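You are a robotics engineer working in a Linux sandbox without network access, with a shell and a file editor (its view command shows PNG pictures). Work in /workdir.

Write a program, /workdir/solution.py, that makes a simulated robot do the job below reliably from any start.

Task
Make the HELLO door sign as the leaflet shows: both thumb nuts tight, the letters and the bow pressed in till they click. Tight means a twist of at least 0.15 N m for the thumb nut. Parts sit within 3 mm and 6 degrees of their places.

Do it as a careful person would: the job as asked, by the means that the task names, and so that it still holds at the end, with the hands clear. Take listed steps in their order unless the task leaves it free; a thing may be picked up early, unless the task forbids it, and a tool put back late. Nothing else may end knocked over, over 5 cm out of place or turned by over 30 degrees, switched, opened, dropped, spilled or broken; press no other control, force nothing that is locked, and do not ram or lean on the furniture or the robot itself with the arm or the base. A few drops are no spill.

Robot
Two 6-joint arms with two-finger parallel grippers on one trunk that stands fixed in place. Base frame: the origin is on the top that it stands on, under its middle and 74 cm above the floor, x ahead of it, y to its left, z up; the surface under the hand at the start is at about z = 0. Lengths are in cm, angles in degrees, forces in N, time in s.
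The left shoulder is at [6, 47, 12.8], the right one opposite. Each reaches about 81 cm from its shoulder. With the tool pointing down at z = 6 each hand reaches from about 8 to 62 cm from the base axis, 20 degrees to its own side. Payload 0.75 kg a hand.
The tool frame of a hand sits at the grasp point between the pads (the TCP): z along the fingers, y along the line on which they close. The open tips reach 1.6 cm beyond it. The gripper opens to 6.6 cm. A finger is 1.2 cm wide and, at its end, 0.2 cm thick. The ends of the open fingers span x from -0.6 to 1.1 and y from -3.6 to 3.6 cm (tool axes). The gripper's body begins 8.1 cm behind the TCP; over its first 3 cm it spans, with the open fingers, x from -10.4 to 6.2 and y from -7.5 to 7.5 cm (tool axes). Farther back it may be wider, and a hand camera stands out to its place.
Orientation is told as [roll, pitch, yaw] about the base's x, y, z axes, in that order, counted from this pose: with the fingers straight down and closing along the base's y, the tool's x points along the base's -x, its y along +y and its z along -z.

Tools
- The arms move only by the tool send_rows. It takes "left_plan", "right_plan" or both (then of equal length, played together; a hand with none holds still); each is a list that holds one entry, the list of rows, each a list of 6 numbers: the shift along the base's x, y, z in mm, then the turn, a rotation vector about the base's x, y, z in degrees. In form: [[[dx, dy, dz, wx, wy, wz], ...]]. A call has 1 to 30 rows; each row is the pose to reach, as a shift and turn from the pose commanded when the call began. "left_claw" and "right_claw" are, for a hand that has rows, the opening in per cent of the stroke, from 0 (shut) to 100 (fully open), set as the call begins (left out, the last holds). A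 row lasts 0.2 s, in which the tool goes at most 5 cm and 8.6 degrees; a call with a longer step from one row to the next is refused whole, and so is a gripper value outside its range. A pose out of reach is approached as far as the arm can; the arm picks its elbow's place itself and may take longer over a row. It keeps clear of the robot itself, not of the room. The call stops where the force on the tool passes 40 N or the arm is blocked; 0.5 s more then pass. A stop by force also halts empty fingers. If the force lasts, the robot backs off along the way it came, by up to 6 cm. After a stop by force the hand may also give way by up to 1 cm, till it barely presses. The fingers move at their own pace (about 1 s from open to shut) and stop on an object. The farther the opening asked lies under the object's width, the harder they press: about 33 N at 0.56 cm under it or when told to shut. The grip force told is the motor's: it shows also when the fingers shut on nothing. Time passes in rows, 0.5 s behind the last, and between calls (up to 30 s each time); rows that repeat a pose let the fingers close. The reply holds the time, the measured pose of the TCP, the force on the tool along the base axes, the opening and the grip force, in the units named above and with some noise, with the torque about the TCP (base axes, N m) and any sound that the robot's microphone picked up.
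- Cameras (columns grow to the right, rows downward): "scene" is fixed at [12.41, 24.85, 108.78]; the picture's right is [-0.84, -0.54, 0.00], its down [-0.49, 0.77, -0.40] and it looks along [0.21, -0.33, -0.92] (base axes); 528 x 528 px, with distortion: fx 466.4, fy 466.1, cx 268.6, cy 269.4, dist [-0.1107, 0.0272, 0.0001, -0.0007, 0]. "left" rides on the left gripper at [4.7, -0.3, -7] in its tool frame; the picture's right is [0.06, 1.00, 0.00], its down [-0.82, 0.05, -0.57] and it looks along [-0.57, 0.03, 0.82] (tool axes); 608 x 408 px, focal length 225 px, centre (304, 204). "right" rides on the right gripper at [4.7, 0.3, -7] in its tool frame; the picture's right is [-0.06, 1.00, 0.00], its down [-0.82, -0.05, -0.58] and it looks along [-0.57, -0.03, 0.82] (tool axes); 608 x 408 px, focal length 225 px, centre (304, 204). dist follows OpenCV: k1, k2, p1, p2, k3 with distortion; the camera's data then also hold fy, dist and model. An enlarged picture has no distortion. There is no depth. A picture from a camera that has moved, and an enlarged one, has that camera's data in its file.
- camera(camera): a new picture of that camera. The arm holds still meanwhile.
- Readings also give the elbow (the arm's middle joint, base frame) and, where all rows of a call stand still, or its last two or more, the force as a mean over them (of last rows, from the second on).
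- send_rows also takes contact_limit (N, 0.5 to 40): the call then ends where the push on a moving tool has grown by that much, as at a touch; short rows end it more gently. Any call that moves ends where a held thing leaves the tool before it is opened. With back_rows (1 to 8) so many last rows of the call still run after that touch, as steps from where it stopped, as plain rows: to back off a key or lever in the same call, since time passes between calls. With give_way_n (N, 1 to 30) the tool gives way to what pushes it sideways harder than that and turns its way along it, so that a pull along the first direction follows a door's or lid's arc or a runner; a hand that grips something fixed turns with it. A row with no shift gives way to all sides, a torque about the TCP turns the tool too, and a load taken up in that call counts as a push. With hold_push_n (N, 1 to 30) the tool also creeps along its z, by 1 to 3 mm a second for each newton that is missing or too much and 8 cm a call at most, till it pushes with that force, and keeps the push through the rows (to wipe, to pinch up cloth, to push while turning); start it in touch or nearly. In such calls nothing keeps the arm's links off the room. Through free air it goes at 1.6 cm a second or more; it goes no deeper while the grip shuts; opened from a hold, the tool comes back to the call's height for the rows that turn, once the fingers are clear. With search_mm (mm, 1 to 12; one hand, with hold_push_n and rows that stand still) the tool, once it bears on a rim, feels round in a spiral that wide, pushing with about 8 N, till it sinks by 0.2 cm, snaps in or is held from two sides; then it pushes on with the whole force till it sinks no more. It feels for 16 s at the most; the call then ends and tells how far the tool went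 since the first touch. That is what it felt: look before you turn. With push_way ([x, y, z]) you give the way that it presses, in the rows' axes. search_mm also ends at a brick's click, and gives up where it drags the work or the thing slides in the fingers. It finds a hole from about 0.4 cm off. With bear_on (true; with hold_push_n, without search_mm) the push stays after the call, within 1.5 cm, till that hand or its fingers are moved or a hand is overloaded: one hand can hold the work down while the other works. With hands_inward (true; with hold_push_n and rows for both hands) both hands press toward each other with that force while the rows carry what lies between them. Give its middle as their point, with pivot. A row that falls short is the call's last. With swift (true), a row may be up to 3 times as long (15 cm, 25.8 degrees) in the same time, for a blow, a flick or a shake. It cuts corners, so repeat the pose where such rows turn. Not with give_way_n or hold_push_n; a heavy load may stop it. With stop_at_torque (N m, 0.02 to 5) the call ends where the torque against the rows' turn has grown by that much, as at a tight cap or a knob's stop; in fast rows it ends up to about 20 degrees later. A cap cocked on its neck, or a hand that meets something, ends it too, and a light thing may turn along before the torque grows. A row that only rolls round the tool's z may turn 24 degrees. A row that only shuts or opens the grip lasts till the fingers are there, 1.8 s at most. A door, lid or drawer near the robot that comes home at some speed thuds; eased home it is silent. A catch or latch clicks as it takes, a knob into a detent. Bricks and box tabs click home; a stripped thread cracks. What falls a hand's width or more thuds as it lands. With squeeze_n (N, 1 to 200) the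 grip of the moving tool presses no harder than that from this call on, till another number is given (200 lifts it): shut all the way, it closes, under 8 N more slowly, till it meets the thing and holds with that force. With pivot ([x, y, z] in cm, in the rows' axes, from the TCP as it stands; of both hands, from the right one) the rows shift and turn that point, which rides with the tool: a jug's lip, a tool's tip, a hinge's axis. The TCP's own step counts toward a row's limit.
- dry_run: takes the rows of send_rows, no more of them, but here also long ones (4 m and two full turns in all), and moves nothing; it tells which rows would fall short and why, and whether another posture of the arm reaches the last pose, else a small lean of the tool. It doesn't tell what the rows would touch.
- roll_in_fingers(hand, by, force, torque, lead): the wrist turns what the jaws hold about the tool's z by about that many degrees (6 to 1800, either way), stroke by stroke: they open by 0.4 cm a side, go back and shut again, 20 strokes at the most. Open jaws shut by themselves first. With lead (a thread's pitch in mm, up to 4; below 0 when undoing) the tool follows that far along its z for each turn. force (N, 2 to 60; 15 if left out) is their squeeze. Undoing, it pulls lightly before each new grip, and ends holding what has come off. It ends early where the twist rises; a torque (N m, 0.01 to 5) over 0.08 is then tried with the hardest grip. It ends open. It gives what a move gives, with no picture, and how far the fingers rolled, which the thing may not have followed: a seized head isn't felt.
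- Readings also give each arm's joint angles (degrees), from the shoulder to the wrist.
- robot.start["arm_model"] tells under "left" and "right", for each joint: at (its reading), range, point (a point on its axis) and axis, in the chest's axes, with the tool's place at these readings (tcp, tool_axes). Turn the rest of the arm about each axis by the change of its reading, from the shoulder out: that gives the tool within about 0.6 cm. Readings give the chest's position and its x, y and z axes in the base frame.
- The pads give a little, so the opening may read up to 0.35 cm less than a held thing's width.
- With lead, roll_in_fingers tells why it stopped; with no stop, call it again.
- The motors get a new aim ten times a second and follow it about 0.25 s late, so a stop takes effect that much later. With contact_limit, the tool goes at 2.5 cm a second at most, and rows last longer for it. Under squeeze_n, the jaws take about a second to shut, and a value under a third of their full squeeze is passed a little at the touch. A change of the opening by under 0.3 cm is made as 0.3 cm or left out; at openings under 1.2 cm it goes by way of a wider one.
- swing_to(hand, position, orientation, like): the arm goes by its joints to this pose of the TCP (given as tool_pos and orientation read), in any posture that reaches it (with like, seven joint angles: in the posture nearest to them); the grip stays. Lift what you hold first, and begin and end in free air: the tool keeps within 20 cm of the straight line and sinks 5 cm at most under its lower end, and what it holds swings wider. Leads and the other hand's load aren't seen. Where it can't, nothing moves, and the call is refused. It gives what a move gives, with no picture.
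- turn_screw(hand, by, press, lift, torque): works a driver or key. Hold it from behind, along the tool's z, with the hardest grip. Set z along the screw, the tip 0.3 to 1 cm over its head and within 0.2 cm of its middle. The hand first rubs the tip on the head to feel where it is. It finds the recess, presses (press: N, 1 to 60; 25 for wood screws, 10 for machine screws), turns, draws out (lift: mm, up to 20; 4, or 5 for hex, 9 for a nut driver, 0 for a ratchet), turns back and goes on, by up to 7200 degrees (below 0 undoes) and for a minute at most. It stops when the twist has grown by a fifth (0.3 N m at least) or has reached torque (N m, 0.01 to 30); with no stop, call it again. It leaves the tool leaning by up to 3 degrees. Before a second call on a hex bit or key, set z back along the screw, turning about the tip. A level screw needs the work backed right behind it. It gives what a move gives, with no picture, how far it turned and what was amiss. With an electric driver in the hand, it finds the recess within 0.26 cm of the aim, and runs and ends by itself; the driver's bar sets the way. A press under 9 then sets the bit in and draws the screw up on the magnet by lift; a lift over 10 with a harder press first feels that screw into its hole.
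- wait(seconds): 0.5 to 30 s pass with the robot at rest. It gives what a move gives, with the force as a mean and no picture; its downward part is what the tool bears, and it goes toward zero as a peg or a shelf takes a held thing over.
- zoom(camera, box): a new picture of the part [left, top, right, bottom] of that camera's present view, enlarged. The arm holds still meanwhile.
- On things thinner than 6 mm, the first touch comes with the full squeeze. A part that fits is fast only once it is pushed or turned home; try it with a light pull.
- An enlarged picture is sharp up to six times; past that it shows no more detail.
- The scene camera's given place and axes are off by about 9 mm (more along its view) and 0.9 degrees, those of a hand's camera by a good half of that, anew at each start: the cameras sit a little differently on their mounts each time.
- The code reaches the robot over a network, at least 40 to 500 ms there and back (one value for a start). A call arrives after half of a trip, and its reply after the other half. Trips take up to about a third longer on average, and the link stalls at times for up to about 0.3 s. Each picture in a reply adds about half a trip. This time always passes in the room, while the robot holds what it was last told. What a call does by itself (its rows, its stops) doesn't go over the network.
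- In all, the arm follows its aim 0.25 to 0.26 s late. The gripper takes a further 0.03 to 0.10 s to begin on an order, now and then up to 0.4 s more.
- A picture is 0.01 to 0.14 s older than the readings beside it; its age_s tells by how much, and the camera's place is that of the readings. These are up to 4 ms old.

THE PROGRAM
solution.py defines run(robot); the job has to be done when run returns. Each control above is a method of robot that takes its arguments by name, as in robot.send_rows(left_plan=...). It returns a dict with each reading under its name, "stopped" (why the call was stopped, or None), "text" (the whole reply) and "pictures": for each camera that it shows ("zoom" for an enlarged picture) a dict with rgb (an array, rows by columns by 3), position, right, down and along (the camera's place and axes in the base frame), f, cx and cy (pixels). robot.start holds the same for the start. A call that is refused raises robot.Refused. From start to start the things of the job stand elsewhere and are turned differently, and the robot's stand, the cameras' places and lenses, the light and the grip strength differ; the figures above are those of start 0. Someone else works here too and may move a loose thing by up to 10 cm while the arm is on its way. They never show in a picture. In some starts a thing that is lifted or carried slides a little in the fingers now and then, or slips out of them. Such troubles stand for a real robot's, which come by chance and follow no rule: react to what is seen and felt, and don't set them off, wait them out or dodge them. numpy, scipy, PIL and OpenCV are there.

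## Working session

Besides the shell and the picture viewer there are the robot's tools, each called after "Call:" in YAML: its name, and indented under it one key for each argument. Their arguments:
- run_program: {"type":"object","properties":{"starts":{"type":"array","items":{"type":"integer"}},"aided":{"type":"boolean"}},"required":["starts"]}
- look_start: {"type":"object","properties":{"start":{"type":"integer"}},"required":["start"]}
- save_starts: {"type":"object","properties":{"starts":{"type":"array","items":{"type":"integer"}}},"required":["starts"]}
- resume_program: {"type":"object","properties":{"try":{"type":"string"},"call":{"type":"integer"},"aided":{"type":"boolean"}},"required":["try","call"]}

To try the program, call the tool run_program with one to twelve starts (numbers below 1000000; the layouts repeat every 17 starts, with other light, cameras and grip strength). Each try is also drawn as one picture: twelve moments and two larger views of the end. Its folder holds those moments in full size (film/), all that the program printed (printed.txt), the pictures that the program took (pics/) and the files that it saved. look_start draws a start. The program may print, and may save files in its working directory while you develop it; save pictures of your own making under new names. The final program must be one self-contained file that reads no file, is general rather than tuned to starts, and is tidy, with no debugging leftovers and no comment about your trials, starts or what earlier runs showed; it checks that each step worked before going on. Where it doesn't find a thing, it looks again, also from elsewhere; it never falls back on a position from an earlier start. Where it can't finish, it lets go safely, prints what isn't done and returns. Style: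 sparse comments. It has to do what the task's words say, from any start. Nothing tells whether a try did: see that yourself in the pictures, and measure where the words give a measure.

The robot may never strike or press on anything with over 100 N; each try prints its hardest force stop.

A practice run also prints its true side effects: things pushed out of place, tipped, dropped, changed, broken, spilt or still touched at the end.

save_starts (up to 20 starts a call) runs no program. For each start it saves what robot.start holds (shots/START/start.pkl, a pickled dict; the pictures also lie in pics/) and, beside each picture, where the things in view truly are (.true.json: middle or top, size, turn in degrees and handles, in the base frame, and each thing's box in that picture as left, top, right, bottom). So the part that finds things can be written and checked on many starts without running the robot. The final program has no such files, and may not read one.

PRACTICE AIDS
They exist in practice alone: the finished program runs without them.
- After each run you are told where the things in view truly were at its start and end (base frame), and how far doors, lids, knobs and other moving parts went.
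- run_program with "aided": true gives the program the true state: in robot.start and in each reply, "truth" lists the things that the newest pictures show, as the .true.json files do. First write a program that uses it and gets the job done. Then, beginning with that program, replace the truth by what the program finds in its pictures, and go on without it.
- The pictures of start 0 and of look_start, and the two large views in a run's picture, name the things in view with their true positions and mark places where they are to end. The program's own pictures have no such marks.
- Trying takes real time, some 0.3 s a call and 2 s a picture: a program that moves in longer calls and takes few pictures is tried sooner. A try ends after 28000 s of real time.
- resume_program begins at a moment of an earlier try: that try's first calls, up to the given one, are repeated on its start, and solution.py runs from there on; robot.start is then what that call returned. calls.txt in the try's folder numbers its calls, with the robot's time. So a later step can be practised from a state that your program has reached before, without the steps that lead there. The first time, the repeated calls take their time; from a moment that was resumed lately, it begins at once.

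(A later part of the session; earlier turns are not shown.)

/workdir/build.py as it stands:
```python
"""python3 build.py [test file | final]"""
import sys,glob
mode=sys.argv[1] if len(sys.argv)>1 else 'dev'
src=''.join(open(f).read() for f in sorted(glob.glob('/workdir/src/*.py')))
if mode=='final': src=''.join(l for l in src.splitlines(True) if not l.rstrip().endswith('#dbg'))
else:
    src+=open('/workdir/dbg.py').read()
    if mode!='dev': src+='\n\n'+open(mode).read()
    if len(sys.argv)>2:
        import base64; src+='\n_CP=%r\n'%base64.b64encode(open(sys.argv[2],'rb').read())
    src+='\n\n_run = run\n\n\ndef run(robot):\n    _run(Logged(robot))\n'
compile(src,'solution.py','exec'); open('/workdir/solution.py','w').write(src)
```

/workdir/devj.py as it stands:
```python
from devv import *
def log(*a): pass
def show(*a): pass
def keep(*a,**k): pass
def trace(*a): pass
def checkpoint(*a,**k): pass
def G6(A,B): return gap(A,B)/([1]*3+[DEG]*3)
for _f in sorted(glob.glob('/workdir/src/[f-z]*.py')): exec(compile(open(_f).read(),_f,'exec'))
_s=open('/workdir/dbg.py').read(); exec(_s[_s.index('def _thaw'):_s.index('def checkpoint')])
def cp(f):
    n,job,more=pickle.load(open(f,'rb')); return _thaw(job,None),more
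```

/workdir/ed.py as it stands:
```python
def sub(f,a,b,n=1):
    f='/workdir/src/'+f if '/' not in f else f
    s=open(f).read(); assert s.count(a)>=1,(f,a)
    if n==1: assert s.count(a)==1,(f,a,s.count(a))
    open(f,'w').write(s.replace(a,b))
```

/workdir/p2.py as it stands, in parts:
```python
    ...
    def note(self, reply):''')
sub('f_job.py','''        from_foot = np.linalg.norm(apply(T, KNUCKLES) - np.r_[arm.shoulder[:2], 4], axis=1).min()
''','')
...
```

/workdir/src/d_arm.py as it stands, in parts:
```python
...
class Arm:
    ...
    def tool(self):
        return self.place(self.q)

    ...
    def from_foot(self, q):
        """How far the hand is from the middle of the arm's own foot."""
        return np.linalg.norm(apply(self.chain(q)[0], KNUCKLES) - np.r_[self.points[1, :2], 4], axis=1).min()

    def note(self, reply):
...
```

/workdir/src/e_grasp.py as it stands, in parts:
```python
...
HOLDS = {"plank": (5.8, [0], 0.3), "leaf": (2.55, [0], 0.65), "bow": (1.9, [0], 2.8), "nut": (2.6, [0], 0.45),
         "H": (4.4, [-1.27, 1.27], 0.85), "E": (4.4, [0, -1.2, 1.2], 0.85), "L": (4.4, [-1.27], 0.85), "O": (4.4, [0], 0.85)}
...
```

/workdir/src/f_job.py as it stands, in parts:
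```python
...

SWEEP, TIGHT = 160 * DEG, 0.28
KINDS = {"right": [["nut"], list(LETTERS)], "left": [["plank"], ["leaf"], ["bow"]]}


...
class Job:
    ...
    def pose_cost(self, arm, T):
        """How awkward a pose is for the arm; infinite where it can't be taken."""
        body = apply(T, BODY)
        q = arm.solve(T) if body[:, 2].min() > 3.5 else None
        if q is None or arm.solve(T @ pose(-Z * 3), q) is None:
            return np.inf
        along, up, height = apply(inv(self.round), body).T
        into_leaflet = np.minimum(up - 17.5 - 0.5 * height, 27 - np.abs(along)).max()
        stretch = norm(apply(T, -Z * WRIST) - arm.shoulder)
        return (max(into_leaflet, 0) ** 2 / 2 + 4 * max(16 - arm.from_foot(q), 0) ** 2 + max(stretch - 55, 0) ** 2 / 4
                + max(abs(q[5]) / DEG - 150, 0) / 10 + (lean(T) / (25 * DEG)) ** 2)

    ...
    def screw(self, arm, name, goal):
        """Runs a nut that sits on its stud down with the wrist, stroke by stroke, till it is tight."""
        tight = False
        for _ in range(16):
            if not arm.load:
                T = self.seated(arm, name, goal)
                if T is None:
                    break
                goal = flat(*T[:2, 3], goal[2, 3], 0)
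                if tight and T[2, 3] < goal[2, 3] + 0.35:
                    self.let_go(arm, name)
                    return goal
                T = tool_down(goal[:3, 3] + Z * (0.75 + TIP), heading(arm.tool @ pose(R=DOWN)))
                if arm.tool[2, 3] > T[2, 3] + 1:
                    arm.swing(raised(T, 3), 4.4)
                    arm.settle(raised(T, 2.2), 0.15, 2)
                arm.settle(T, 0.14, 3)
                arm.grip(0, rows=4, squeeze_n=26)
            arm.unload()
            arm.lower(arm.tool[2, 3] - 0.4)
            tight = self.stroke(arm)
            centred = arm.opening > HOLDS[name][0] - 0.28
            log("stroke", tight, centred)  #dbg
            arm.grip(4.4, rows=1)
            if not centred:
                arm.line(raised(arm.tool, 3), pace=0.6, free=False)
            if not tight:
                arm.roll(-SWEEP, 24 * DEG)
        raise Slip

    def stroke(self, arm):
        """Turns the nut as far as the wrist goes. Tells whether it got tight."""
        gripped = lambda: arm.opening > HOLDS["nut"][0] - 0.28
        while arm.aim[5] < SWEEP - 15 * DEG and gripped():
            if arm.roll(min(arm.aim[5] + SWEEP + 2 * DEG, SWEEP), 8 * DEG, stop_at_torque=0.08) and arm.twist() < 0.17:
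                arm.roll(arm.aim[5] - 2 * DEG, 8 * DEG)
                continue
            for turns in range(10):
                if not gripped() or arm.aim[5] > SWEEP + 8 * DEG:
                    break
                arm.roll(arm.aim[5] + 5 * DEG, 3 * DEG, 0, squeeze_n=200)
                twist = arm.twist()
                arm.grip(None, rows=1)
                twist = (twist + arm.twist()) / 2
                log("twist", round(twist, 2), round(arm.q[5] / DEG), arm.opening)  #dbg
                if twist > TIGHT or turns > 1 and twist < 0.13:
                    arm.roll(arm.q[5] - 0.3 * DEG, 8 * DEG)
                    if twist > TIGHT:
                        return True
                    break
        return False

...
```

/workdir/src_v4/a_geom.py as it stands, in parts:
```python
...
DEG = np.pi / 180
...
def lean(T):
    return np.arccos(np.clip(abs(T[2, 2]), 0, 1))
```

```bash
cd /workdir && python3 - <<'E'
from ed import sub
sub('f_job.py','4 * max(16 - arm.from_foot(q), 0)','6 * max(16.3 - arm.from_foot(q), 0)')
E
awk '/checkpoint step2/,/checkpoint step3/' runs/029_start25/log.txt | grep -v twist | cut -c1-150 | head -70; echo; for s in 23 28; do grep -E "checkpoint step|pre-grasp|staged|gripped" runs/029_start$s/log.txt | cut -c1-40 | awk '{printf "%s ", ($3=="checkpoint"?"\n":"") $3 ":" $4 ($3=="pre-grasp"?":"$5:"")} END{print ""}' | sed 's/staged:[^ ]*/staged/g'; done
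```

```text
[299 544s] checkpoint step2
[302 548s] known [('leaf', 0.9, array([36.3, 17.9,  2.5])), ('bow', 0.91, array([17.1, 14.7,  2.6])), ('L', 0.96, array([ 47.8, -41.3,   1.5])), ('E',
[304 553s] inspect nut [ 39.17 -56.25   1.83] [('nut', 0.93, array([ 38.65, -56.01,   2.2 ]), 5)]
[306 555s] pre-grasp nut 0.4 0.94 [-0.14 -0.17  0.01 -5.31  0.2   1.72] 1.0 2.2 [0. 0. 0.]
[310 562s] at grasp [ 0.03  0.08  0.05 -0.23  0.17 -0.29]
[311 564s] gripped 2.54 [ 0.04  0.04  0.04 -0.13  0.17  0.11]
[315 573s] in hand nut 0.93 84 [ 0.08 -0.   -0.17 -0.24 -0.16 -2.67] [1.08 0.82 1.14]
[318 579s] staged [ 0.03 -0.04 -0.07 -0.15  0.21 -0.1 ]
[324 594s] inspect nut [26.92 -8.85  3.23] [('nut', 0.97, array([26.96, -9.33,  3.3 ]), 4)]
[326 598s] pre-grasp nut 5.8 0.98 [ 0.04 -0.18 -0.01  1.46 -3.72  3.03] 1.3 3.3 [ -7.25 -12.56 119.49]
[329 603s] at grasp [ 0.02 -0.07 -0.05  0.24  0.12 -0.04]
[330 606s] gripped 2.54 [-0.02 -0.01 -0.14  0.04  0.01 -0.13]
[331 608s] checkpoint held2
[335 613s] round 1.0 178 [ 0.04  0.01 -0.    0.1  -0.07  0.31] [0.02 0.02 0.03 0.12 0.15 0.12]
[336 613s] in hand nut 0.95 151 [-0.11 -0.1  -0.21 -1.89  5.65  3.97] [0.35 0.4  0.43]
[336 613s] mouth 0.86 27 [ 0.02 -0.09  0.   -0.   -0.01 -0.  ] [0.01 0.01 0.03 0.11 0.11 0.11]
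[336 613s] sign 0.92 484 [ 0.04  0.02  0.   -0.04  0.07 -0.01] [0.01 0.01 0.02 0.09 0.09 0.09]
[339 617s] in hand nut 0.94 214 [ 0.   -0.   -0.   -0.03  0.06  0.19] [0.22 0.26 0.29]
[340 617s] sign 0.94 691 [ 0.06  0.03  0.01 -0.04  0.   -0.16] [0.01 0.01 0.01 0.07 0.08 0.1 ]
[340 617s] HOVER nut [ 0.02  0.01  0.01  0.    0.   -0.15]
[342 621s] PECK nut 0.2 [32.95  0.75] [-1.9  2.8 -0.8]
[342 621s] ENTERED nut 0 [-0.08  0.02  0.7  -0.12  0.42  0.54]
[347 640s] stroke False True
[351 645s] seated? nut 0.95 345 [ 0.1   0.12  0.67  0.48  0.44 -0.1 ]
[358 667s] stroke False True
[362 673s] seated? nut 0.94 336 [-0.01  0.08  0.49  0.84  0.06 -1.25]
[369 696s] stroke False True
[373 702s] seated? nut 0.93 336 [-0.14 -0.09  0.42  0.84  0.1  -2.67]
[380 726s] stroke False True
[384 731s] seated? nut 0.92 332 [-0.11 -0.06  0.31  0.87 -0.01  9.59]
[391 753s] stroke False True
[395 758s] seated? nut 0.92 331 [ 0.05 -0.04  0.23  0.78  0.13 -8.  ]
[401 778s] stroke False True
[405 784s] seated? nut 0.9 329 [-0.13  0.04  0.11  0.84  0.21 -3.54]
[411 805s]   <send_rows> stopped in row 20 (left hand): the torque grew by the amount asked; the commanded pose is now the measured one
[411 805s] stopped left stopped in row 20 (left hand): the torque grew by the amount asked; the commanded pose is now the measured one []
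[416 810s] stroke True True
[418 811s] seated? nut 0.91 291 [-0.01  0.11  0.08  0.26  0.56 -5.26]
[420 814s] checkpoint step3


checkpoint:step0 pre-grasp:plank:3.8 gripped:5.76 staged pre-grasp:plank:0.0 gripped:5.76 
checkpoint:step1 pre-grasp:nut:0.1 gripped:2.43 
checkpoint:step2 pre-grasp:nut:0.5 gripped:2.52 staged pre-grasp:nut:3.3 gripped:2.56 
checkpoint:step3 pre-grasp:H:0.4 gripped:4.29 
checkpoint:step4 pre-grasp:E:8.4 gripped:4.49 staged pre-grasp:E:0.0 gripped:4.29 
checkpoint:step5 pre-grasp:L:0.3 gripped:4.3 
checkpoint:step6 pre-grasp:L:0.3 gripped:4.3 
checkpoint:step7 pre-grasp:O:0.0 gripped:4.33 
checkpoint:step8 pre-grasp:leaf:2.2 gripped:2.49 staged pre-grasp:leaf:0.0 gripped:2.49 
checkpoint:step9 pre-grasp:bow:9.7 gripped:0.0 pre-grasp:bow:2.4 gripped:1.22 staged pre-grasp:bow:0.8 gripped:1.22 

checkpoint:step0 pre-grasp:plank:1.0 gripped:5.75 staged pre-grasp:plank:0.0 gripped:5.75 
checkpoint:step1 pre-grasp:nut:0.0 gripped:2.52 
checkpoint:step2 pre-grasp:nut:0.4 gripped:2.52 staged pre-grasp:nut:3.1 gripped:2.52 staged pre-grasp:nut:3.1 gripped:2.52 staged pre-grasp:nut:3.2 gripped:2.45 
checkpoint:step3 pre-grasp:H:0.7 gripped:4.28 
checkpoint:step4 pre-grasp:E:0.2 gripped:4.28 
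checkpoint:step5 pre-grasp:L:3.4 gripped:4.28 
checkpoint:step6 pre-grasp:L:2.8 gripped:4.28 
checkpoint:step7 pre-grasp:O:0.0 gripped:4.35 
checkpoint:step8 pre-grasp:leaf:1.3 gripped:2.48 staged pre-grasp:leaf:0.2 gripped:2.48 
checkpoint:step9 pre-grasp:bow:4.9 gripped:1.19 staged pre-grasp:bow:1.5 gripped:1.19 
```

```bash
cd /workdir && awk '/checkpoint step1/,/checkpoint step2/' runs/029_start25/log.txt | grep -v twist | cut -c1-130 | grep -vE "round|sign|mouth|HOVER" | head -70; echo;  awk '/checkpoint step9/,0' runs/029_start23/log.txt | cut -c1-150 | head -12; awk '/checkpoint step4/,0' runs/029_start23/log.txt | cut -c1-150 | head -12
```

```text
[62 129s] checkpoint step1
[65 135s] known [('leaf', 0.9, array([36.3, 17.9,  2.5])), ('bow', 0.91, array([17.1, 14.7,  2.6])), ('nut', 0.95, array([ 29.5, -
[67 140s] inspect nut [ 29.5  -44.34   1.85] [('nut', 0.94, array([ 29.06, -44.09,   2.18]), 5)]
[69 143s] pre-grasp nut 0.0 0.95 [-0.14 -0.17  0.03 -5.02  0.06 -0.88] 1.1 2.2 [0. 0. 0.]
[71 146s] at grasp [ 0.02 -0.06  0.18  0.18  0.38 -0.06]
[72 149s] gripped 2.46 [-0.01 -0.1   0.17 -0.02  0.37 -0.16]
[73 150s] checkpoint held1
[78 159s] in hand nut 0.93 181 [ 0.05 -0.01 -0.17 -0.09 -0.85 -0.06] [0.39 0.26 0.4 ]
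[81 163s] in hand nut 0.87 255 [-0.    0.01  0.01  0.19 -0.03  0.2 ] [0.27 0.18 0.28]
[84 167s] PECK nut -0.03 [ 33.54 -24.7 ] [2.2 2.8 8.3]
[85 169s] PECK nut 0.04 [ 33.6  -24.65] [-2.5 -1.2  7.4]
[89 172s] in hand nut 0.93 182 [ 0.04 -0.06  0.08 -2.12 -0.7   1.05] [0.38 0.25 0.4 ]
[92 176s] in hand nut 0.89 245 [-0.   -0.01 -0.   -0.17  0.09 -0.11] [0.27 0.18 0.29]
[97 183s] PECK nut 0.38 [ 33.32 -24.79] [-1.5 -1.   2.4]
[97 183s] ENTERED nut 1 [-0.01 -0.11  0.52 -0.41 -0.05 -0.27]
[100 187s] stroke False True
[104 192s] seated? nut 0.92 344 [ 0.08  0.12  0.72 -0.69 -0.18 -5.24]
[107 198s] stroke False False
[111 202s] seated? nut 0.96 334 [ 0.09 -0.08  0.77 -0.24  0.73 -5.03]
[116 211s] stroke False False
[120 215s] seated? nut 0.96 335 [-0.01 -0.11  0.77 -0.15  0.71 -4.35]
[125 224s] stroke False False
[129 228s] seated? nut 0.96 335 [ 0.06 -0.08  0.76 -0.21  0.72 -4.15]
[134 237s] stroke False False
[138 241s] seated? nut 0.96 335 [ 0.02 -0.1   0.79 -0.17  0.73 -3.92]
[145 253s] stroke False False
[149 256s] seated? nut 0.96 336 [ 0.01 -0.04  0.79 -0.17  0.74 -3.06]
[154 266s] stroke False False
[158 270s] seated? nut 0.96 336 [-0.01 -0.04  0.78 -0.17  0.75 -3.12]
[163 278s] stroke False False
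[167 282s] seated? nut 0.96 338 [-0.01  0.02  0.77 -0.19  0.75 -2.59]
[172 291s] stroke False False
[176 295s] seated? nut 0.96 338 [-0.   -0.01  0.77 -0.16  0.77 -2.46]
[181 304s] stroke False False
[185 308s] seated? nut 0.95 336 [ 0.   -0.01  0.8  -0.16  0.75 -2.04]
[190 317s] stroke False False
[194 321s] seated? nut 0.95 337 [ 0.    0.01  0.78 -0.12  0.77 -2.19]
[199 330s] stroke False False
[203 334s] seated? nut 0.96 337 [-0.   -0.01  0.77 -0.14  0.72 -2.14]
[208 343s] stroke False False
[212 347s] seated? nut 0.96 338 [ 0.02  0.01  0.78 -0.19  0.73 -2.02]
[221 374s] stroke False True
[225 380s] seated? nut 0.89 336 [ 0.16 -0.04  0.62 -0.12  0.75  9.17]
[231 399s] stroke False True
[235 404s] seated? nut 0.9 331 [ 0.    0.01  0.51 -0.37  0.64 -7.1 ]
[241 425s] stroke False True
[244 430s] SLIP nut
[250 437s] seated? nut 0.96 362 [-0.05  0.08  0.66 -0.41 -0.2   4.95]
[251 437s] seated? nut 0.96 360 [-0.05  0.08  0.66 -0.43 -0.19  4.96]
[260 461s] stroke False True
[264 466s] seated? nut 0.9 332 [ 0.01 -0.06  0.37 -0.12  0.71  7.73]
[270 487s] stroke False True
[274 493s] seated? nut 0.89 341 [ 0.02 -0.01  0.28 -0.07  0.77  6.9 ]
[281 514s] stroke False True
[285 519s] seated? nut 0.93 333 [ 0.05  0.    0.19 -0.27  0.78 -7.22]
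[290 534s]   <send_rows> stopped in row 11 (right hand): the torque grew by the amount asked; the commanded pose is now the measur
[290 534s] stopped right stopped in row 11 (right hand): the torque grew by the amount asked; the commanded pose is now the measur
[295 539s] stroke True True
[297 540s] seated? nut 0.91 314 [-0.16  0.29  0.15 -0.85 -0.81  1.76]
[299 544s] checkpoint step2

[580 1156s] checkpoint step9
[584 1164s] inspect bow [19.32 13.06  2.1 ] [('bow', 0.87, array([19.06, 13.04,  2.44]), 13)]
[586 1169s] pre-grasp bow 9.7 0.91 [-0.35  0.07  0.26  0.92  2.24  0.82] 14.0 2.67 [24.  0.  0.]
[586 1169s] at grasp [-0.08  0.17 -3.26  0.91 -2.67 -0.36]
[587 1172s] gripped 0.0 [-0.1   0.13 -3.3   0.95 -2.75 -0.32]
[593 1188s] inspect bow [18.94 12.85  2.67] [('bow', 0.89, array([19.04, 12.97,  2.63]), 14)]
[595 1192s] pre-grasp bow 2.4 0.9 [-0.17 -0.04 -0.01  0.12  1.71 -0.44] 13.5 2.6 [0. 0. 0.]
[597 1196s] at grasp [ 0.09 -0.01  0.07 -0.19 -0.13 -0.05]
[598 1198s] gripped 1.22 [ 0.1  -0.01  0.03 -0.19 -0.13 -0.05]
[603 1213s] in hand bow 0.95 106 [ 0.01  0.02 -0.2   0.08  0.09  0.5 ] [0.43 0.47 0.19]
[606 1219s] staged [-0.02 -0.04  0.02 -0.18 -0.01  0.27]
[614 1240s] inspect bow [25.78 -7.64  4.21] [('bow', 0.9, array([25.79, -7.46,  4.27]), 23)]
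[364 759s] checkpoint step4
[367 766s] inspect E [ 53.97 -29.49   1.42] [('E', 0.87, array([ 54.43, -29.41,   1.57]), 1)]
[371 779s] pre-grasp E 8.4 0.82 [-0.24  0.23 -0.24  8.25  8.56 -0.64] 12.5 1.31 [  18.58   18.58 -176.81]
[373 783s] at grasp [-0.03  0.06 -0.06 -0.11  0.13 -0.02]
[374 785s] gripped 4.49 [-0.03  0.07 -0.12 -0.22  0.16  0.08]
[375 787s] checkpoint held4
[380 803s] round 0.99 294 [-0.11  0.07  0.02  0.15  0.04 -0.12] [0.02 0.01 0.01 0.06 0.11 0.12]
[381 803s] in hand E 0.81 635 [ 0.08 -0.14 -0.12 -6.76  4.74 -0.83] [0.14 0.22 0.06]
[384 808s] in hand E 0.98 214 [ 0.    0.03  0.    0.8   0.06 -0.02] [0.55 0.96 0.28]
[387 814s] staged [-0.06  0.01 -0.04 -0.09  0.03 -0.07]
[392 822s] inspect E [26.04 -7.26  3.  ] [('E', 0.91, array([26.01, -7.25,  2.94]), 3)]
[394 824s] pre-grasp E 0.0 0.88 [-0.01 -0.06 -0.06 -1.2  -1.8   0.2 ] 0.8 2.88 [  0.   0. 180.]
```

```bash
cd /workdir && cat > g_t3.py <<'E'
from devj import *
j,m=cp('runs/029_start25/cp_step1.pkl')
for a in (j.left,j.right): a.__dict__.pop('shoulder',None)
a=j.right
F=open('runs/029_start25/log.pkl','rb'); R=[]
while True:
    try: R.append(pickle.load(F))
    except EOFError: break
for n in list(range(97,126))+list(range(208,226)):
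    if R[n][0]!='send_rows': print(n,R[n][0]); continue
    a.note(R[n][2]); kw=R[n][1]; print(n,len(kw['right_plan'][0]),kw.get('right_claw',''),kw.get('squeeze_n',''),'open',a.opening,R[n][2]['right_finger_force'],a.tool[:3,3].round(2),'q5 %.0f'%(a.q[5]/DEG),'lean %.1f'%(lean(a.tool)/DEG),a.force)
E
python3 g_t3.py; ls runs/029_start25/o011[0-2]* runs/029_start25/o012[0-1]*
```

```text
97 6   open 2.35 28.2 [ 33.33 -24.79   5.75] q5 132 lean 2.6 [-1.5 -1.   2.4]
98 6   open 2.35 27.7 [ 33.33 -24.78   5.73] q5 132 lean 2.6 [-1.8 -1.4  4. ]
99 4   open 2.35 28.3 [ 33.33 -24.79   5.72] q5 160 lean 2.5 [-1.1 -1.6  1.3]
100 1   open 2.35 28.5 [ 33.33 -24.79   5.73] q5 158 lean 2.5 [-3.2 -1.6 -0.4]
101 1 66.66666666666667  open 4.46 0.2 [ 33.33 -24.78   5.73] q5 158 lean 2.5 [-2.92 -2.26 -0.27]
102 7   open 4.46 0.0 [ 33.33 -24.76   5.72] q5 -0 lean 2.6 [1.  0.6 0.5]
103 7   open 4.46 0.1 [ 33.32 -24.79   5.71] q5 -159 lean 2.5 [-0.6  0.8  1.3]
104 zoom
105 4   open 4.46 0.1 [ 33.64 -24.9    5.65] q5 -160 lean 0.2 [-0.8 -1.3 -1.7]
106 4 0.0 26 open 2.32 27.8 [ 33.67 -24.78   5.63] q5 -160 lean 0.1 [ 2.35  2.22 -0.25]
107 6   open 2.32 28.4 [ 33.67 -24.78   5.62] q5 -160 lean 0.1 [-4.6 -4.   0.5]
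108 1 66.66666666666667  open 4.43 0.0 [ 33.68 -24.79   5.63] q5 -160 lean 0.2 [ 0.55 -0.12 -0.46]
109 6   open 4.43 0.2 [ 33.74 -24.76   8.66] q5 -160 lean 0.3 [ 3.5  2.5 -0.2]
110 1   open 4.43 0.1 [ 33.75 -24.74   8.66] q5 -160 lean 0.3 [4.5 3.7 0.9]
111 zoom
112 5 66.66666666666667  open 4.43 0.0 [ 33.64 -24.94   8.67] q5 -160 lean 0.1 [-0.4  0.1 -1. ]
113 4   open 4.43 0.0 [ 33.65 -24.98   7.78] q5 -160 lean 0.0 [ 1.4  1.4 -0.5]
114 4   open 4.43 0.0 [ 33.61 -24.98   5.55] q5 -160 lean 0.1 [-2.4 -0.3 -1.4]
115 4 0.0 26 open 2.32 28.2 [ 33.56 -24.93   5.56] q5 -160 lean 0.3 [-0.78  0.5  -0.63]
116 6   open 2.32 28.2 [ 33.56 -24.92   5.57] q5 -160 lean 0.3 [-2.1 -0.9  1.5]
117 1 66.66666666666667  open 4.43 0.0 [ 33.56 -24.93   5.57] q5 -160 lean 0.3 [-1.94 -0.72  0.15]
118 6   open 4.43 0.0 [ 33.48 -24.95   8.58] q5 -160 lean 0.4 [ 0.9  0.  -0.7]
119 1   open 4.43 0.1 [ 33.47 -24.95   8.59] q5 -160 lean 0.4 [-1.3 -1.   0.4]
120 zoom
121 5 66.66666666666667  open 4.43 0.0 [ 33.58 -25.01   8.59] q5 -160 lean 0.2 [ 1.   1.1 -1.9]
122 4   open 4.43 0.1 [ 33.61 -25.09   7.78] q5 -160 lean 0.1 [ 0.5  0.8 -0.6]
123 4   open 4.43 0.0 [ 33.62 -25.11   5.6 ] q5 -160 lean 0.1 [-0.6  0.7 -1.6]
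124 4 0.0 26 open 2.32 27.9 [ 33.62 -24.99   5.62] q5 -160 lean 0.2 [ 2.97  3.03 -0.06]
125 6   open 2.32 28.3 [ 33.62 -24.98   5.62] q5 -160 lean 0.2 [-2.9 -4.6  0.2]
208 6   open 2.32 27.5 [ 33.59 -25.2    5.59] q5 -160 lean 0.4 [-5.7 -3.6 -0.2]
209 1 66.66666666666667  open 4.43 0.1 [ 33.6  -25.22   5.59] q5 -160 lean 0.3 [ 0.72  0.16 -0.1 ]
210 6   open 4.43 0.1 [ 33.65 -25.15   8.62] q5 -160 lean 0.4 [4.3 3.6 0.9]
211 1   open 4.43 0.0 [ 33.62 -25.13   8.63] q5 -160 lean 0.5 [-0.3  0.5 -2.4]
212 zoom
213 5 66.66666666666667  open 4.43 0.1 [ 33.61 -25.29   8.59] q5 -160 lean 0.3 [ 0.6  0.7 -1.5]
214 4   open 4.43 0.1 [ 33.77 -25.25   7.9 ] q5 -160 lean 0.1 [ 1.8  1.3 -1.3]
215 4   open 4.43 0.1 [ 33.75 -25.36   5.79] q5 -160 lean 0.1 [ 0.8  0.9 -1.1]
216 4 0.0 26 open 2.35 28.2 [ 33.75 -25.14   5.77] q5 -160 lean 0.3 [4.15 4.71 0.1 ]
217 6   open 2.35 27.7 [ 33.75 -25.14   5.76] q5 -160 lean 0.3 [-2.3 -0.2  1.1]
218 21   open 2.35 28.4 [ 33.73 -25.12   5.72] q5 1 lean 0.3 [-5.  -3.5  0.9]
219 1   open 2.35 27.8 [ 33.74 -25.12   5.72] q5 1 lean 0.3 [-1.1 -1.1  1.6]
220 21   open 2.35 28.2 [ 33.83 -25.02   5.65] q5 159 lean 0.6 [ 2.5  2.4 -0.6]
221 1   open 2.35 27.7 [ 33.82 -25.02   5.65] q5 158 lean 0.6 [2.7 3.4 1.3]
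222 1 66.66666666666667  open 4.46 0.1 [ 33.83 -25.03   5.65] q5 158 lean 0.6 [ 0.52 -0.14 -0.11]
223 7   open 4.46 0.0 [ 33.81 -25.06   5.64] q5 -0 lean 0.6 [1.  0.1 0.8]
224 7   open 4.46 0.0 [ 33.76 -25.16   5.66] q5 -159 lean 0.2 [-1.4 -2.1 -0.7]
225 zoom
runs/029_start25/o0111_038nut.jpg
runs/029_start25/o0120_040nut.jpg
```

```bash
cd /workdir && cat > an10.py <<'E'
from devj import *
import sys,collections
for d in sorted(sum((glob.glob(f'runs/{r}_start*') for r in sys.argv[1:]),[])):
    F=open(d+'/log.pkl','rb'); R=[]
    while True:
        try: R.append(pickle.load(F))
        except EOFError: break
    out={'left':[],'right':[]}; on={'left':0,'right':0}
    for name,kw,r in R:
        for s in out:
            if s+'_plan' not in kw: continue
            if kw.get('squeeze_n')==26: on[s]=1; out[s].append([])
            elif kw.get(s+'_claw',0)>0: on[s]=0
            if on[s]: out[s][-1].append(r[s+'_opening'])
    print(d[5:],*[s[0]+':'+' '.join('%d-%d'%(round(o[0]*100)-200,round(min(o)*100)-200) if o[0]!=min(o) else '%d'%(round(o[0]*100)-200) for o in out[s][:9]) for s in ('right','left')])
E
python3 an10.py 026 029
```

```text
026_start1 r:34 34-31 40-28 43-40 46-43 43 46 43-40 l:40-37 37-34 37 43 46 46-43 49-43
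026_start10 r:37-33 33 33 44 44 48 48-44 l:52 52 52 52 44 48-44 44-41
026_start11 r:40-35 35-33 45 45-42 48-40 42-35 45-42 l:50-48 48-45 45 42 45-42 45 42-40
026_start12 r:36 36 38-36 36 36 43 47-41 l:38-32 49-38 43-36 45-38 43-41 45 43-41
026_start13 r:36-32 40-32 52 48 46-44 46-44 44 44 l:40-32 52 52-50 46-44 44 42-40 44-40
026_start14 r:38 34 34 38-34 34 46 42 l:34 38 38 38-34 46 46-42 50-42
026_start15 r: l:
026_start16 r:40-35 35-33 46-44 44 49-46 46-44 49-42 l:35 35 33 46-44 44 46-42 46-42
026_start3 r:37 37-35 35-31 51 44-38 44 42 42 l:37 37 37 46-44 44 48-43 44-42
026_start4 r:44 41-35 41 41-35 44 46-44 44-41 49 46-38 l:
026_start8 r:36 39-36 36 39 43 47 43 l:51 51 43-39 43 43 43 43-39
026_start9 r:34 37-34 43 46 43 46 46-43 l:50 50 43-40 46 43 43-40
029_start17 r:35 35 42 46-44 44-42 46 46-42 l:51 51 44-42 40-38 42 42
029_start18 r:33 33 37 37 37 44 44 l:37 44 44 48-44 44 48 48-44
029_start19 r:46-38 38-34 42-38 38-34 38-34 42 46-42 l:38-34 38-34 34-30 50-46 46 38 42
029_start20 r:36-32 39 43 43 43 47-43 43 47-24 47-43 l:55 51 51-39 43 43 39
029_start21 r:40 45 45 47 47-45 47-42 33 35 35 l:
029_start22 r:35 35 35 35 44 43 46-43 l:35 43-40 42-40 44 43-42 48 46-42
029_start23 r:33 34-33 33 38-35 37-35 44 43 l:40-35 33 44 44-43 48-46 49-43 48-17 44-42
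029_start24 r:52-50 37 35 35 35 46-44 44-42 l:52 50-46 48 44 46 44-42 44-42
029_start25 r:32 32 32 32 32 32 32 32 32 l:43-40 43 43 46 43-35 46-43
029_start27 r:36 36 36 36 42 48-45 45-42 l:48-45 45-42 48 45-42 48 45-42 48-42
029_start28 r:41-38 38-35 35 38-35 35 45 45-41 l:45 38-35 38 38-35 38-35 41 45-41
029_start32 r:49-48 45-38 36-34 44-42 43 46 45-42 l:52 51 49-48 42-39 43 44 46-42
```

```bash
cd /workdir && python3 - <<'E'
from ed import sub
sub('f_job.py','SWEEP, TIGHT = 160 * DEG, 0.28\n','SWEEP, TIGHT = 160 * DEG, 0.28\nNUT_CORE = HOLDS["nut"][0] - 0.35  # fingers that shut further than this have slid off the nut\'s middle\n')
sub('f_job.py','centred = arm.opening > HOLDS[name][0] - 0.28','centred = arm.opening > NUT_CORE')
sub('f_job.py','''        gripped = lambda: arm.opening > HOLDS["nut"][0] - 0.28
        while arm.aim[5] < SWEEP - 15 * DEG and gripped():''','''        while arm.aim[5] < SWEEP - 15 * DEG and arm.opening > NUT_CORE:''')
sub('f_job.py','if not gripped() or arm.aim[5]','if arm.opening <= NUT_CORE or arm.aim[5]')
E
python3 build.py dev
```

```text
(no output)
```

Call:
run_program:
  starts: [49,26,29,30,31,33,40,42,45,36,38,44]

```text
start 49: the program ran to its end; ended at 1140 s after 603 calls; force stops 0; side effects: none; picture: runs/030_start49/film.png
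truly, at the start (base frame, cm): sign plank middle [56.2, 27.5, 1.5], turned -179.0 degrees; leaf spray middle [34.5, 17.6, 1.7], turned -88.0 degrees; thumb nut middle [38.7, -47.0, 2.0], turned -81.0 degrees; thumb nut middle [20.8, -30.8, 2.0], turned 154.0 degrees; h-shaped letter middle [53.3, -47.4, 1.8], turned 132.0 degrees; e-shaped letter middle [43.1, -55.6, 1.6], turned 123.0 degrees; l-shaped letter middle [49.1, -38.4, 1.8], turned 103.0 degrees; l-shaped letter middle [38.9, -37.8, 1.8], turned 37.0 degrees; o-shaped letter middle [21.4, -43.4, 1.8], turned -122.0 degrees; yellow bow middle [20.8, 12.2, 2.5], turned -179.0 degrees; door round middle [38.4, -9.0, 2.5], turned -90.0 degrees; sign board middle [38.0, -9.0, 1.4], turned -90.0 degrees
truly, at the end (base frame, cm): sign plank middle [35.5, -8.6, 2.7], turned -89.0 degrees; leaf spray middle [45.9, -8.4, 2.9], turned -89.0 degrees; thumb nut middle [35.6, -21.8, 4.4], turned -171.0 degrees; thumb nut middle [35.2, 4.4, 4.4], turned -172.0 degrees; h-shaped letter middle [35.3, -0.2, 3.7], turned 91.0 degrees; e-shaped letter middle [35.4, -4.4, 3.7], turned -89.0 degrees; l-shaped letter middle [35.5, -8.6, 3.7], turned -89.0 degrees; l-shaped letter middle [35.5, -12.8, 3.7], turned -89.0 degrees; o-shaped letter middle [35.6, -17.0, 3.7], turned 90.0 degrees; yellow bow middle [44.7, -8.5, 4.2], turned -89.0 degrees
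The sign is made.

start 26: the program ran to its end; ended at 1210 s after 642 calls; force stops 0; side effects: none; picture: runs/030_start26/film.png
truly, at the start (base frame, cm): sign plank middle [51.2, 26.6, 1.5], turned 75.0 degrees; leaf spray middle [39.5, 21.0, 1.7], turned -86.0 degrees; thumb nut middle [43.4, -34.4, 2.0], turned 19.0 degrees; thumb nut middle [36.2, -30.3, 2.0], turned -33.0 degrees; h-shaped letter middle [40.9, -40.0, 1.8], turned 18.0 degrees; e-shaped letter middle [20.4, -35.1, 1.8], turned -149.0 degrees; l-shaped letter middle [29.9, -31.9, 1.8], turned 31.0 degrees; l-shaped letter middle [41.9, -27.9, 1.8], turned -98.0 degrees; o-shaped letter middle [37.6, -47.8, 1.8], turned 165.0 degrees; yellow bow middle [23.2, 21.8, 2.2], turned 78.0 degrees; door round middle [38.4, -9.0, 2.5], turned -90.0 degrees; sign board middle [38.0, -9.0, 1.4], turned -90.0 degrees
truly, at the end (base frame, cm): sign plank middle [35.3, -8.6, 2.7], turned -88.0 degrees; leaf spray middle [45.8, -8.3, 2.9], turned 91.0 degrees; thumb nut middle [34.8, 4.4, 4.4], turned 10.0 degrees; thumb nut middle [35.8, -21.8, 4.4], turned -125.0 degrees; h-shaped letter middle [35.0, -0.2, 3.7], turned -87.0 degrees; e-shaped letter middle [35.1, -4.4, 3.7], turned -88.0 degrees; l-shaped letter middle [35.3, -8.6, 3.7], turned -88.0 degrees; l-shaped letter middle [35.4, -12.8, 3.7], turned -88.0 degrees; o-shaped letter middle [35.6, -17.0, 3.7], turned -88.0 degrees; yellow bow middle [44.6, -8.4, 4.2], turned -88.0 degrees
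The sign is made.

start 29: the program ran to its end; ended at 1430 s after 737 calls; force stops 0; side effects: none; picture: runs/030_start29/film.png
truly, at the start (base frame, cm): sign plank middle [50.5, 20.5, 1.5], turned -90.0 degrees; leaf spray middle [39.5, 21.0, 1.7], turned -86.0 degrees; thumb nut middle [36.5, -34.6, 2.0], turned 90.0 degrees; thumb nut middle [19.2, -27.8, 1.1], turned 22.0 degrees; h-shaped letter middle [36.0, -47.3, 1.8], turned -129.0 degrees; e-shaped letter middle [44.3, -56.5, 1.4], turned 6.0 degrees; l-shaped letter middle [25.3, -29.6, 1.8], turned 1.0 degrees; l-shaped letter middle [51.5, -30.6, 1.8], turned 76.0 degrees; o-shaped letter middle [52.5, -40.7, 1.8], turned 50.0 degrees; yellow bow middle [23.1, 19.1, 3.1], turned 139.0 degrees; door round middle [38.4, -9.0, 2.5], turned -90.0 degrees; sign board middle [38.0, -9.0, 1.4], turned -90.0 degrees
truly, at the end (base frame, cm): sign plank middle [36.6, -7.3, 2.7], turned -91.0 degrees; leaf spray middle [47.0, -7.4, 2.9], turned -90.0 degrees; thumb nut middle [36.4, -20.3, 4.4], turned -15.0 degrees; thumb nut middle [36.7, 5.9, 4.4], turned 38.0 degrees; h-shaped letter middle [36.7, 1.1, 3.7], turned -91.0 degrees; e-shaped letter middle [36.7, -3.1, 3.7], turned -91.0 degrees; l-shaped letter middle [36.6, -11.5, 3.7], turned -91.0 degrees; l-shaped letter middle [36.6, -7.3, 3.7], turned -91.0 degrees; o-shaped letter middle [36.5, -15.7, 3.7], turned -91.0 degrees; yellow bow middle [45.8, -7.3, 4.2], turned -91.0 degrees
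The sign is made.

start 30: the program ran to its end; ended at 1390 s after 641 calls; force stops 0; side effects: none; picture: runs/030_start30/film.png
truly, at the start (base frame, cm): sign plank middle [47.8, 29.4, 1.5], turned -89.0 degrees; leaf spray middle [35.3, 19.4, 1.7], turned 121.0 degrees; thumb nut middle [22.9, -38.7, 2.0], turned -165.0 degrees; thumb nut middle [31.4, -50.4, 2.0], turned -10.0 degrees; h-shaped letter middle [54.2, -50.4, 1.8], turned 66.0 degrees; e-shaped letter middle [33.3, -31.5, 1.8], turned 29.0 degrees; l-shaped letter middle [25.0, -47.9, 1.8], turned 154.0 degrees; l-shaped letter middle [44.8, -50.4, 1.8], turned -83.0 degrees; o-shaped letter middle [41.7, -42.0, 1.8], turned -164.0 degrees; yellow bow middle [20.9, 19.6, 1.6], turned 106.0 degrees; door round middle [38.4, -9.0, 2.5], turned -90.0 degrees; sign board middle [38.0, -9.0, 1.4], turned -90.0 degrees
truly, at the end (base frame, cm): sign plank middle [35.2, -9.2, 2.7], turned -90.0 degrees; leaf spray middle [45.7, -9.2, 2.9], turned -90.0 degrees; thumb nut middle [35.3, -22.3, 4.4], turned 97.0 degrees; thumb nut middle [35.2, 3.9, 4.4], turned -85.0 degrees; h-shaped letter middle [35.2, -0.8, 3.7], turned 90.0 degrees; e-shaped letter middle [35.2, -5.0, 3.7], turned -90.0 degrees; l-shaped letter middle [35.3, -13.4, 3.7], turned -90.0 degrees; l-shaped letter middle [35.2, -9.2, 3.7], turned -90.0 degrees; o-shaped letter middle [35.3, -17.6, 3.7], turned 90.0 degrees; yellow bow middle [44.5, -9.2, 4.2], turned -90.0 degrees
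The sign is made.

start 31: the program ran to its end; ended at 1180 s after 581 calls; force stops 0; side effects: none; picture: runs/030_start31/film.png
truly, at the start (base frame, cm): sign plank middle [50.5, 20.5, 1.5], turned -90.0 degrees; leaf spray middle [40.3, 22.9, 1.7], turned -72.0 degrees; thumb nut middle [31.3, -29.6, 2.0], turned -68.0 degrees; thumb nut middle [40.3, -31.2, 2.0], turned 164.0 degrees; h-shaped letter middle [29.6, -42.3, 1.8], turned -91.0 degrees; e-shaped letter middle [25.7, -49.2, 1.8], turned 163.0 degrees; l-shaped letter middle [37.4, -40.9, 1.8], turned 180.0 degrees; l-shaped letter middle [37.0, -56.2, 1.5], turned 149.0 degrees; o-shaped letter middle [51.3, -32.0, 1.8], turned 96.0 degrees; yellow bow middle [19.8, 21.9, 1.8], turned -117.0 degrees; door round middle [38.4, -9.0, 2.5], turned -90.0 degrees; sign board middle [38.0, -9.0, 1.4], turned -90.0 degrees
truly, at the end (base frame, cm): sign plank middle [35.7, -9.5, 2.7], turned -90.0 degrees; leaf spray middle [46.2, -9.4, 2.9], turned 90.0 degrees; thumb nut middle [35.6, 3.6, 4.4], turned -97.0 degrees; thumb nut middle [35.7, -22.6, 4.4], turned 34.0 degrees; h-shaped letter middle [35.6, -1.1, 3.7], turned -89.0 degrees; e-shaped letter middle [35.6, -5.3, 3.7], turned -89.0 degrees; l-shaped letter middle [35.7, -9.5, 3.7], turned -89.0 degrees; l-shaped letter middle [35.7, -13.7, 3.7], turned -90.0 degrees; o-shaped letter middle [35.7, -17.9, 3.7], turned -89.0 degrees; yellow bow middle [44.9, -9.4, 4.2], turned -90.0 degrees
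The sign is made.

start 33: the program ran to its end; ended at 1264 s after 608 calls; force stops 0; side effects: none; picture: runs/030_start33/film.png
truly, at the start (base frame, cm): sign plank middle [50.5, 20.5, 1.5], turned -90.0 degrees; leaf spray middle [39.5, 21.0, 1.7], turned -86.0 degrees; thumb nut middle [49.3, -54.3, 2.0], turned -165.0 degrees; thumb nut middle [39.2, -53.8, 2.0], turned 130.0 degrees; h-shaped letter middle [31.5, -48.4, 1.8], turned 59.0 degrees; e-shaped letter middle [35.7, -31.5, 1.8], turned 126.0 degrees; l-shaped letter middle [18.2, -37.9, 0.9], turned -173.0 degrees; l-shaped letter middle [49.6, -31.9, 1.8], turned 74.0 degrees; o-shaped letter middle [55.3, -49.8, 1.8], turned -150.0 degrees; yellow bow middle [23.0, 17.3, 2.7], turned 11.0 degrees
truly, at the end (base frame, cm): sign plank middle [35.5, -8.8, 2.7], turned -88.0 degrees; leaf spray middle [45.9, -8.4, 2.9], turned 91.0 degrees; thumb nut middle [35.0, 4.4, 4.4], turned 158.0 degrees; thumb nut middle [35.8, -21.8, 4.4], turned 42.0 degrees; h-shaped letter middle [35.2, -0.4, 3.7], turned 91.0 degrees; e-shaped letter middle [35.3, -4.6, 3.7], turned -88.0 degrees; l-shaped letter middle [35.6, -13.0, 3.7], turned -89.0 degrees; l-shaped letter middle [35.5, -8.8, 3.7], turned -88.0 degrees; o-shaped letter middle [35.7, -17.2, 3.7], turned 90.0 degrees; yellow bow middle [44.7, -8.5, 4.2], turned -89.0 degrees
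The sign is made.

start 40: the program ran to its end; ended at 1773 s after 731 calls; force stops 0; side effects: none; picture: runs/030_start40/film.png
truly, at the start (base frame, cm): sign plank middle [56.5, 28.2, 1.3], turned -94.0 degrees; leaf spray middle [41.9, 17.4, 1.7], turned 91.0 degrees; thumb nut middle [25.6, -46.7, 2.0], turned -98.0 degrees; thumb nut middle [47.6, -52.4, 2.0], turned -175.0 degrees; h-shaped letter middle [18.2, -31.3, 1.3], turned -125.0 degrees; e-shaped letter middle [56.3, -28.6, 1.6], turned 30.0 degrees; l-shaped letter middle [47.0, -31.1, 1.8], turned 55.0 degrees; l-shaped letter middle [40.1, -51.2, 1.8], turned 71.0 degrees; o-shaped letter middle [50.1, -41.4, 1.8], turned 58.0 degrees; yellow bow middle [20.5, 13.6, 1.6], turned 52.0 degrees; door round middle [38.4, -9.0, 2.5], turned -90.0 degrees; sign board middle [38.0, -9.0, 1.4], turned -90.0 degrees; door sign leaflet middle [70.1, -11.5, 13.3], turned -90.0 degrees
truly, at the end (base frame, cm): sign plank middle [35.5, -9.1, 2.7], turned -88.0 degrees; leaf spray middle [46.0, -8.8, 2.9], turned 92.0 degrees; thumb nut middle [35.9, -22.2, 4.4], turned 179.0 degrees; thumb nut middle [35.0, 4.0, 4.4], turned 136.0 degrees; h-shaped letter middle [35.2, -0.7, 3.7], turned 92.0 degrees; e-shaped letter middle [35.4, -4.9, 3.7], turned -88.0 degrees; l-shaped letter middle [35.7, -13.3, 3.7], turned -88.0 degrees; l-shaped letter middle [35.5, -9.1, 3.7], turned -88.0 degrees; o-shaped letter middle [35.8, -17.5, 3.7], turned -88.0 degrees; yellow bow middle [34.5, -8.4, 7.0], turned 15.0 degrees
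Stopped: the bow could not be picked up. Not fitted: bow

start 42: the program ran to its end; ended at 1266 s after 643 calls; force stops 0; side effects: none; picture: runs/030_start42/film.png
truly, at the start (base frame, cm): sign plank middle [55.2, 29.2, 1.5], turned 75.0 degrees; leaf spray middle [38.6, 21.1, 1.7], turned -86.0 degrees; thumb nut middle [41.3, -53.4, 2.0], turned 92.0 degrees; thumb nut middle [31.6, -41.6, 2.0], turned 149.0 degrees; h-shaped letter middle [53.4, -48.1, 1.8], turned -12.0 degrees; e-shaped letter middle [34.8, -49.9, 1.8], turned -64.0 degrees; l-shaped letter middle [21.0, -29.2, 1.8], turned -166.0 degrees; l-shaped letter middle [49.9, -38.5, 1.8], turned -179.0 degrees; o-shaped letter middle [23.4, -41.6, 1.8], turned 150.0 degrees; yellow bow middle [19.4, 17.3, 2.5], turned -12.0 degrees; door round middle [38.4, -9.0, 2.5], turned -90.0 degrees; sign board middle [38.0, -9.0, 1.4], turned -90.0 degrees
truly, at the end (base frame, cm): sign plank middle [35.4, -8.7, 2.7], turned -89.0 degrees; leaf spray middle [45.8, -8.7, 2.9], turned -90.0 degrees; thumb nut middle [35.2, 4.4, 4.4], turned -4.0 degrees; thumb nut middle [35.5, -21.8, 4.4], turned 55.0 degrees; h-shaped letter middle [35.4, -0.3, 3.7], turned -89.0 degrees; e-shaped letter middle [35.4, -4.5, 3.7], turned -90.0 degrees; l-shaped letter middle [35.5, -12.9, 3.7], turned -90.0 degrees; l-shaped letter middle [35.4, -8.7, 3.7], turned -89.0 degrees; o-shaped letter middle [35.5, -17.1, 3.7], turned -89.0 degrees; yellow bow middle [44.6, -8.6, 4.2], turned -90.0 degrees
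The sign is made.

start 45: the program ran to its end; ended at 1172 s after 577 calls; force stops 0; side effects: none; picture: runs/030_start45/film.png
truly, at the start (base frame, cm): sign plank middle [50.5, 20.5, 1.5], turned -90.0 degrees; leaf spray middle [39.5, 21.0, 1.7], turned -86.0 degrees; thumb nut middle [36.0, -51.5, 2.0], turned -86.0 degrees; thumb nut middle [40.1, -56.3, 1.1], turned 117.0 degrees; h-shaped letter middle [26.2, -42.8, 1.8], turned 35.0 degrees; e-shaped letter middle [47.0, -57.2, 1.3], turned -174.0 degrees; l-shaped letter middle [54.6, -32.1, 1.8], turned 164.0 degrees; l-shaped letter middle [17.9, -28.3, 1.0], turned 109.0 degrees; o-shaped letter middle [54.0, -45.3, 1.8], turned 5.0 degrees; yellow bow middle [18.0, 17.7, 1.7], turned 3.0 degrees
truly, at the end (base frame, cm): sign plank middle [35.4, -8.9, 2.7], turned -91.0 degrees; leaf spray middle [45.9, -9.2, 2.9], turned -92.0 degrees; thumb nut middle [35.0, -22.0, 4.4], turned 173.0 degrees; thumb nut middle [35.8, 4.2, 4.4], turned 68.0 degrees; h-shaped letter middle [35.6, -0.5, 3.7], turned -91.0 degrees; e-shaped letter middle [35.5, -4.7, 3.7], turned -91.0 degrees; l-shaped letter middle [35.4, -8.9, 3.7], turned -92.0 degrees; l-shaped letter middle [35.3, -13.1, 3.7], turned -91.0 degrees; o-shaped letter middle [35.2, -17.3, 3.7], turned 88.0 degrees; yellow bow middle [44.7, -9.1, 4.2], turned -92.0 degrees
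The sign is made.

start 36: the program ran to its end; ended at 1165 s after 608 calls; force stops 0; side effects: none; picture: runs/030_start36/film.png
truly, at the start (base frame, cm): sign plank middle [50.5, 20.5, 1.5], turned -90.0 degrees; leaf spray middle [39.5, 21.0, 1.7], turned -86.0 degrees; thumb nut middle [36.0, -34.4, 2.0], turned -151.0 degrees; thumb nut middle [32.8, -42.9, 2.0], turned 10.0 degrees; h-shaped letter middle [28.2, -49.3, 1.8], turned -95.0 degrees; e-shaped letter middle [37.3, -27.8, 1.8], turned 96.0 degrees; l-shaped letter middle [50.7, -51.9, 1.8], turned -113.0 degrees; l-shaped letter middle [18.1, -42.1, 0.9], turned -168.0 degrees; o-shaped letter middle [42.0, -41.6, 1.8], turned 52.0 degrees; yellow bow middle [24.7, 22.6, 2.2], turned 178.0 degrees; door round middle [38.4, -9.0, 2.5], turned -90.0 degrees; sign board middle [38.0, -9.0, 1.4], turned -90.0 degrees
truly, at the end (base frame, cm): sign plank middle [35.4, -9.3, 2.7], turned -88.0 degrees; leaf spray middle [46.0, -9.0, 2.9], turned -88.0 degrees; thumb nut middle [35.8, -22.4, 4.4], turned 91.0 degrees; thumb nut middle [35.1, 3.8, 4.4], turned 26.0 degrees; h-shaped letter middle [35.2, -0.9, 3.7], turned -88.0 degrees; e-shaped letter middle [35.3, -5.1, 3.7], turned -89.0 degrees; l-shaped letter middle [35.4, -9.3, 3.7], turned -89.0 degrees; l-shaped letter middle [35.5, -13.5, 3.7], turned -89.0 degrees; o-shaped letter middle [35.6, -17.7, 3.7], turned -88.0 degrees; yellow bow middle [44.8, -9.1, 4.2], turned -89.0 degrees
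The sign is made.

start 38: the program ran to its end; ended at 1807 s after 1128 calls; force stops 0; side effects: none; picture: runs/030_start38/film.png
truly, at the start (base frame, cm): sign plank middle [49.3, 21.6, 1.5], turned 93.0 degrees; leaf spray middle [36.0, 12.9, 1.7], turned -51.0 degrees; thumb nut middle [52.4, -35.5, 2.0], turned 153.0 degrees; thumb nut middle [35.2, -35.5, 2.0], turned -178.0 degrees; h-shaped letter middle [35.9, -55.6, 1.8], turned -42.0 degrees; e-shaped letter middle [23.4, -36.3, 1.8], turned 179.0 degrees; l-shaped letter middle [40.6, -38.9, 1.8], turned -154.0 degrees; l-shaped letter middle [53.8, -55.3, 1.8], turned 169.0 degrees; o-shaped letter middle [27.9, -55.4, 1.8], turned 6.0 degrees; yellow bow middle [19.8, 11.9, 2.5], turned 178.0 degrees; door round middle [38.4, -14.0, 2.5], turned -90.0 degrees; sign board middle [38.0, -14.0, 1.4], turned -90.0 degrees; door sign leaflet middle [66.9, -11.6, 13.3], turned -90.0 degrees
truly, at the end (base frame, cm): sign plank middle [34.1, -15.6, 2.7], turned -85.0 degrees; leaf spray middle [44.4, -14.8, 2.9], turned 95.0 degrees; thumb nut middle [35.1, -28.7, 4.4], turned 58.0 degrees; thumb nut middle [32.8, -2.6, 4.4], turned 38.0 degrees; h-shaped letter middle [33.3, -7.3, 3.7], turned 95.0 degrees; e-shaped letter middle [33.7, -11.5, 3.7], turned -85.0 degrees; l-shaped letter middle [34.1, -15.6, 3.7], turned -85.0 degrees; l-shaped letter middle [34.4, -19.8, 3.7], turned -85.0 degrees; o-shaped letter middle [34.8, -24.0, 3.7], turned -85.0 degrees; yellow bow middle [43.2, -14.8, 4.2], turned -85.0 degrees; door round middle [36.8, -15.4, 2.5], turned -85.0 degrees; sign board middle [36.5, -15.5, 1.4], turned -89.0 degrees
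The sign is made.

start 44: the program ran to its end; ended at 1214 s after 753 calls; force stops 0; side effects: none; picture: runs/030_start44/film.png
truly, at the start (base frame, cm): sign plank middle [50.5, 20.5, 1.5], turned -90.0 degrees; leaf spray middle [39.5, 21.0, 1.7], turned -86.0 degrees; thumb nut middle [43.9, -29.4, 2.0], turned -34.0 degrees; thumb nut middle [36.3, -47.9, 2.0], turned -142.0 degrees; h-shaped letter middle [22.4, -29.1, 1.8], turned -23.0 degrees; e-shaped letter middle [42.1, -51.2, 1.8], turned -19.0 degrees; l-shaped letter middle [19.2, -37.3, 1.4], turned 105.0 degrees; l-shaped letter middle [26.3, -45.8, 1.8], turned 122.0 degrees; o-shaped letter middle [57.2, -34.1, 1.4], turned -72.0 degrees; yellow bow middle [26.0, 13.3, 2.6], turned 104.0 degrees; door round middle [38.4, -9.0, 2.5], turned -90.0 degrees; sign board middle [38.0, -9.0, 1.4], turned -90.0 degrees
truly, at the end (base frame, cm): sign plank middle [35.6, -9.5, 2.7], turned -89.0 degrees; leaf spray middle [39.5, 21.0, 1.7], turned -86.0 degrees; thumb nut middle [35.7, -22.5, 4.4], turned -122.0 degrees; thumb nut middle [29.3, -0.1, 3.2], turned -43.0 degrees; h-shaped letter middle [22.4, -29.1, 1.8], turned -23.0 degrees; e-shaped letter middle [42.1, -51.2, 1.8], turned -19.0 degrees; l-shaped letter middle [19.0, -37.3, 1.3], turned 105.0 degrees; l-shaped letter middle [26.3, -45.8, 1.8], turned 122.0 degrees; o-shaped letter middle [57.2, -34.1, 1.4], turned -72.0 degrees; yellow bow middle [26.1, 13.3, 2.6], turned 104.0 degrees
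Stopped: the nut won't go into its place. Not fitted: nut, H, E, L, L, O, leaf, bow
```

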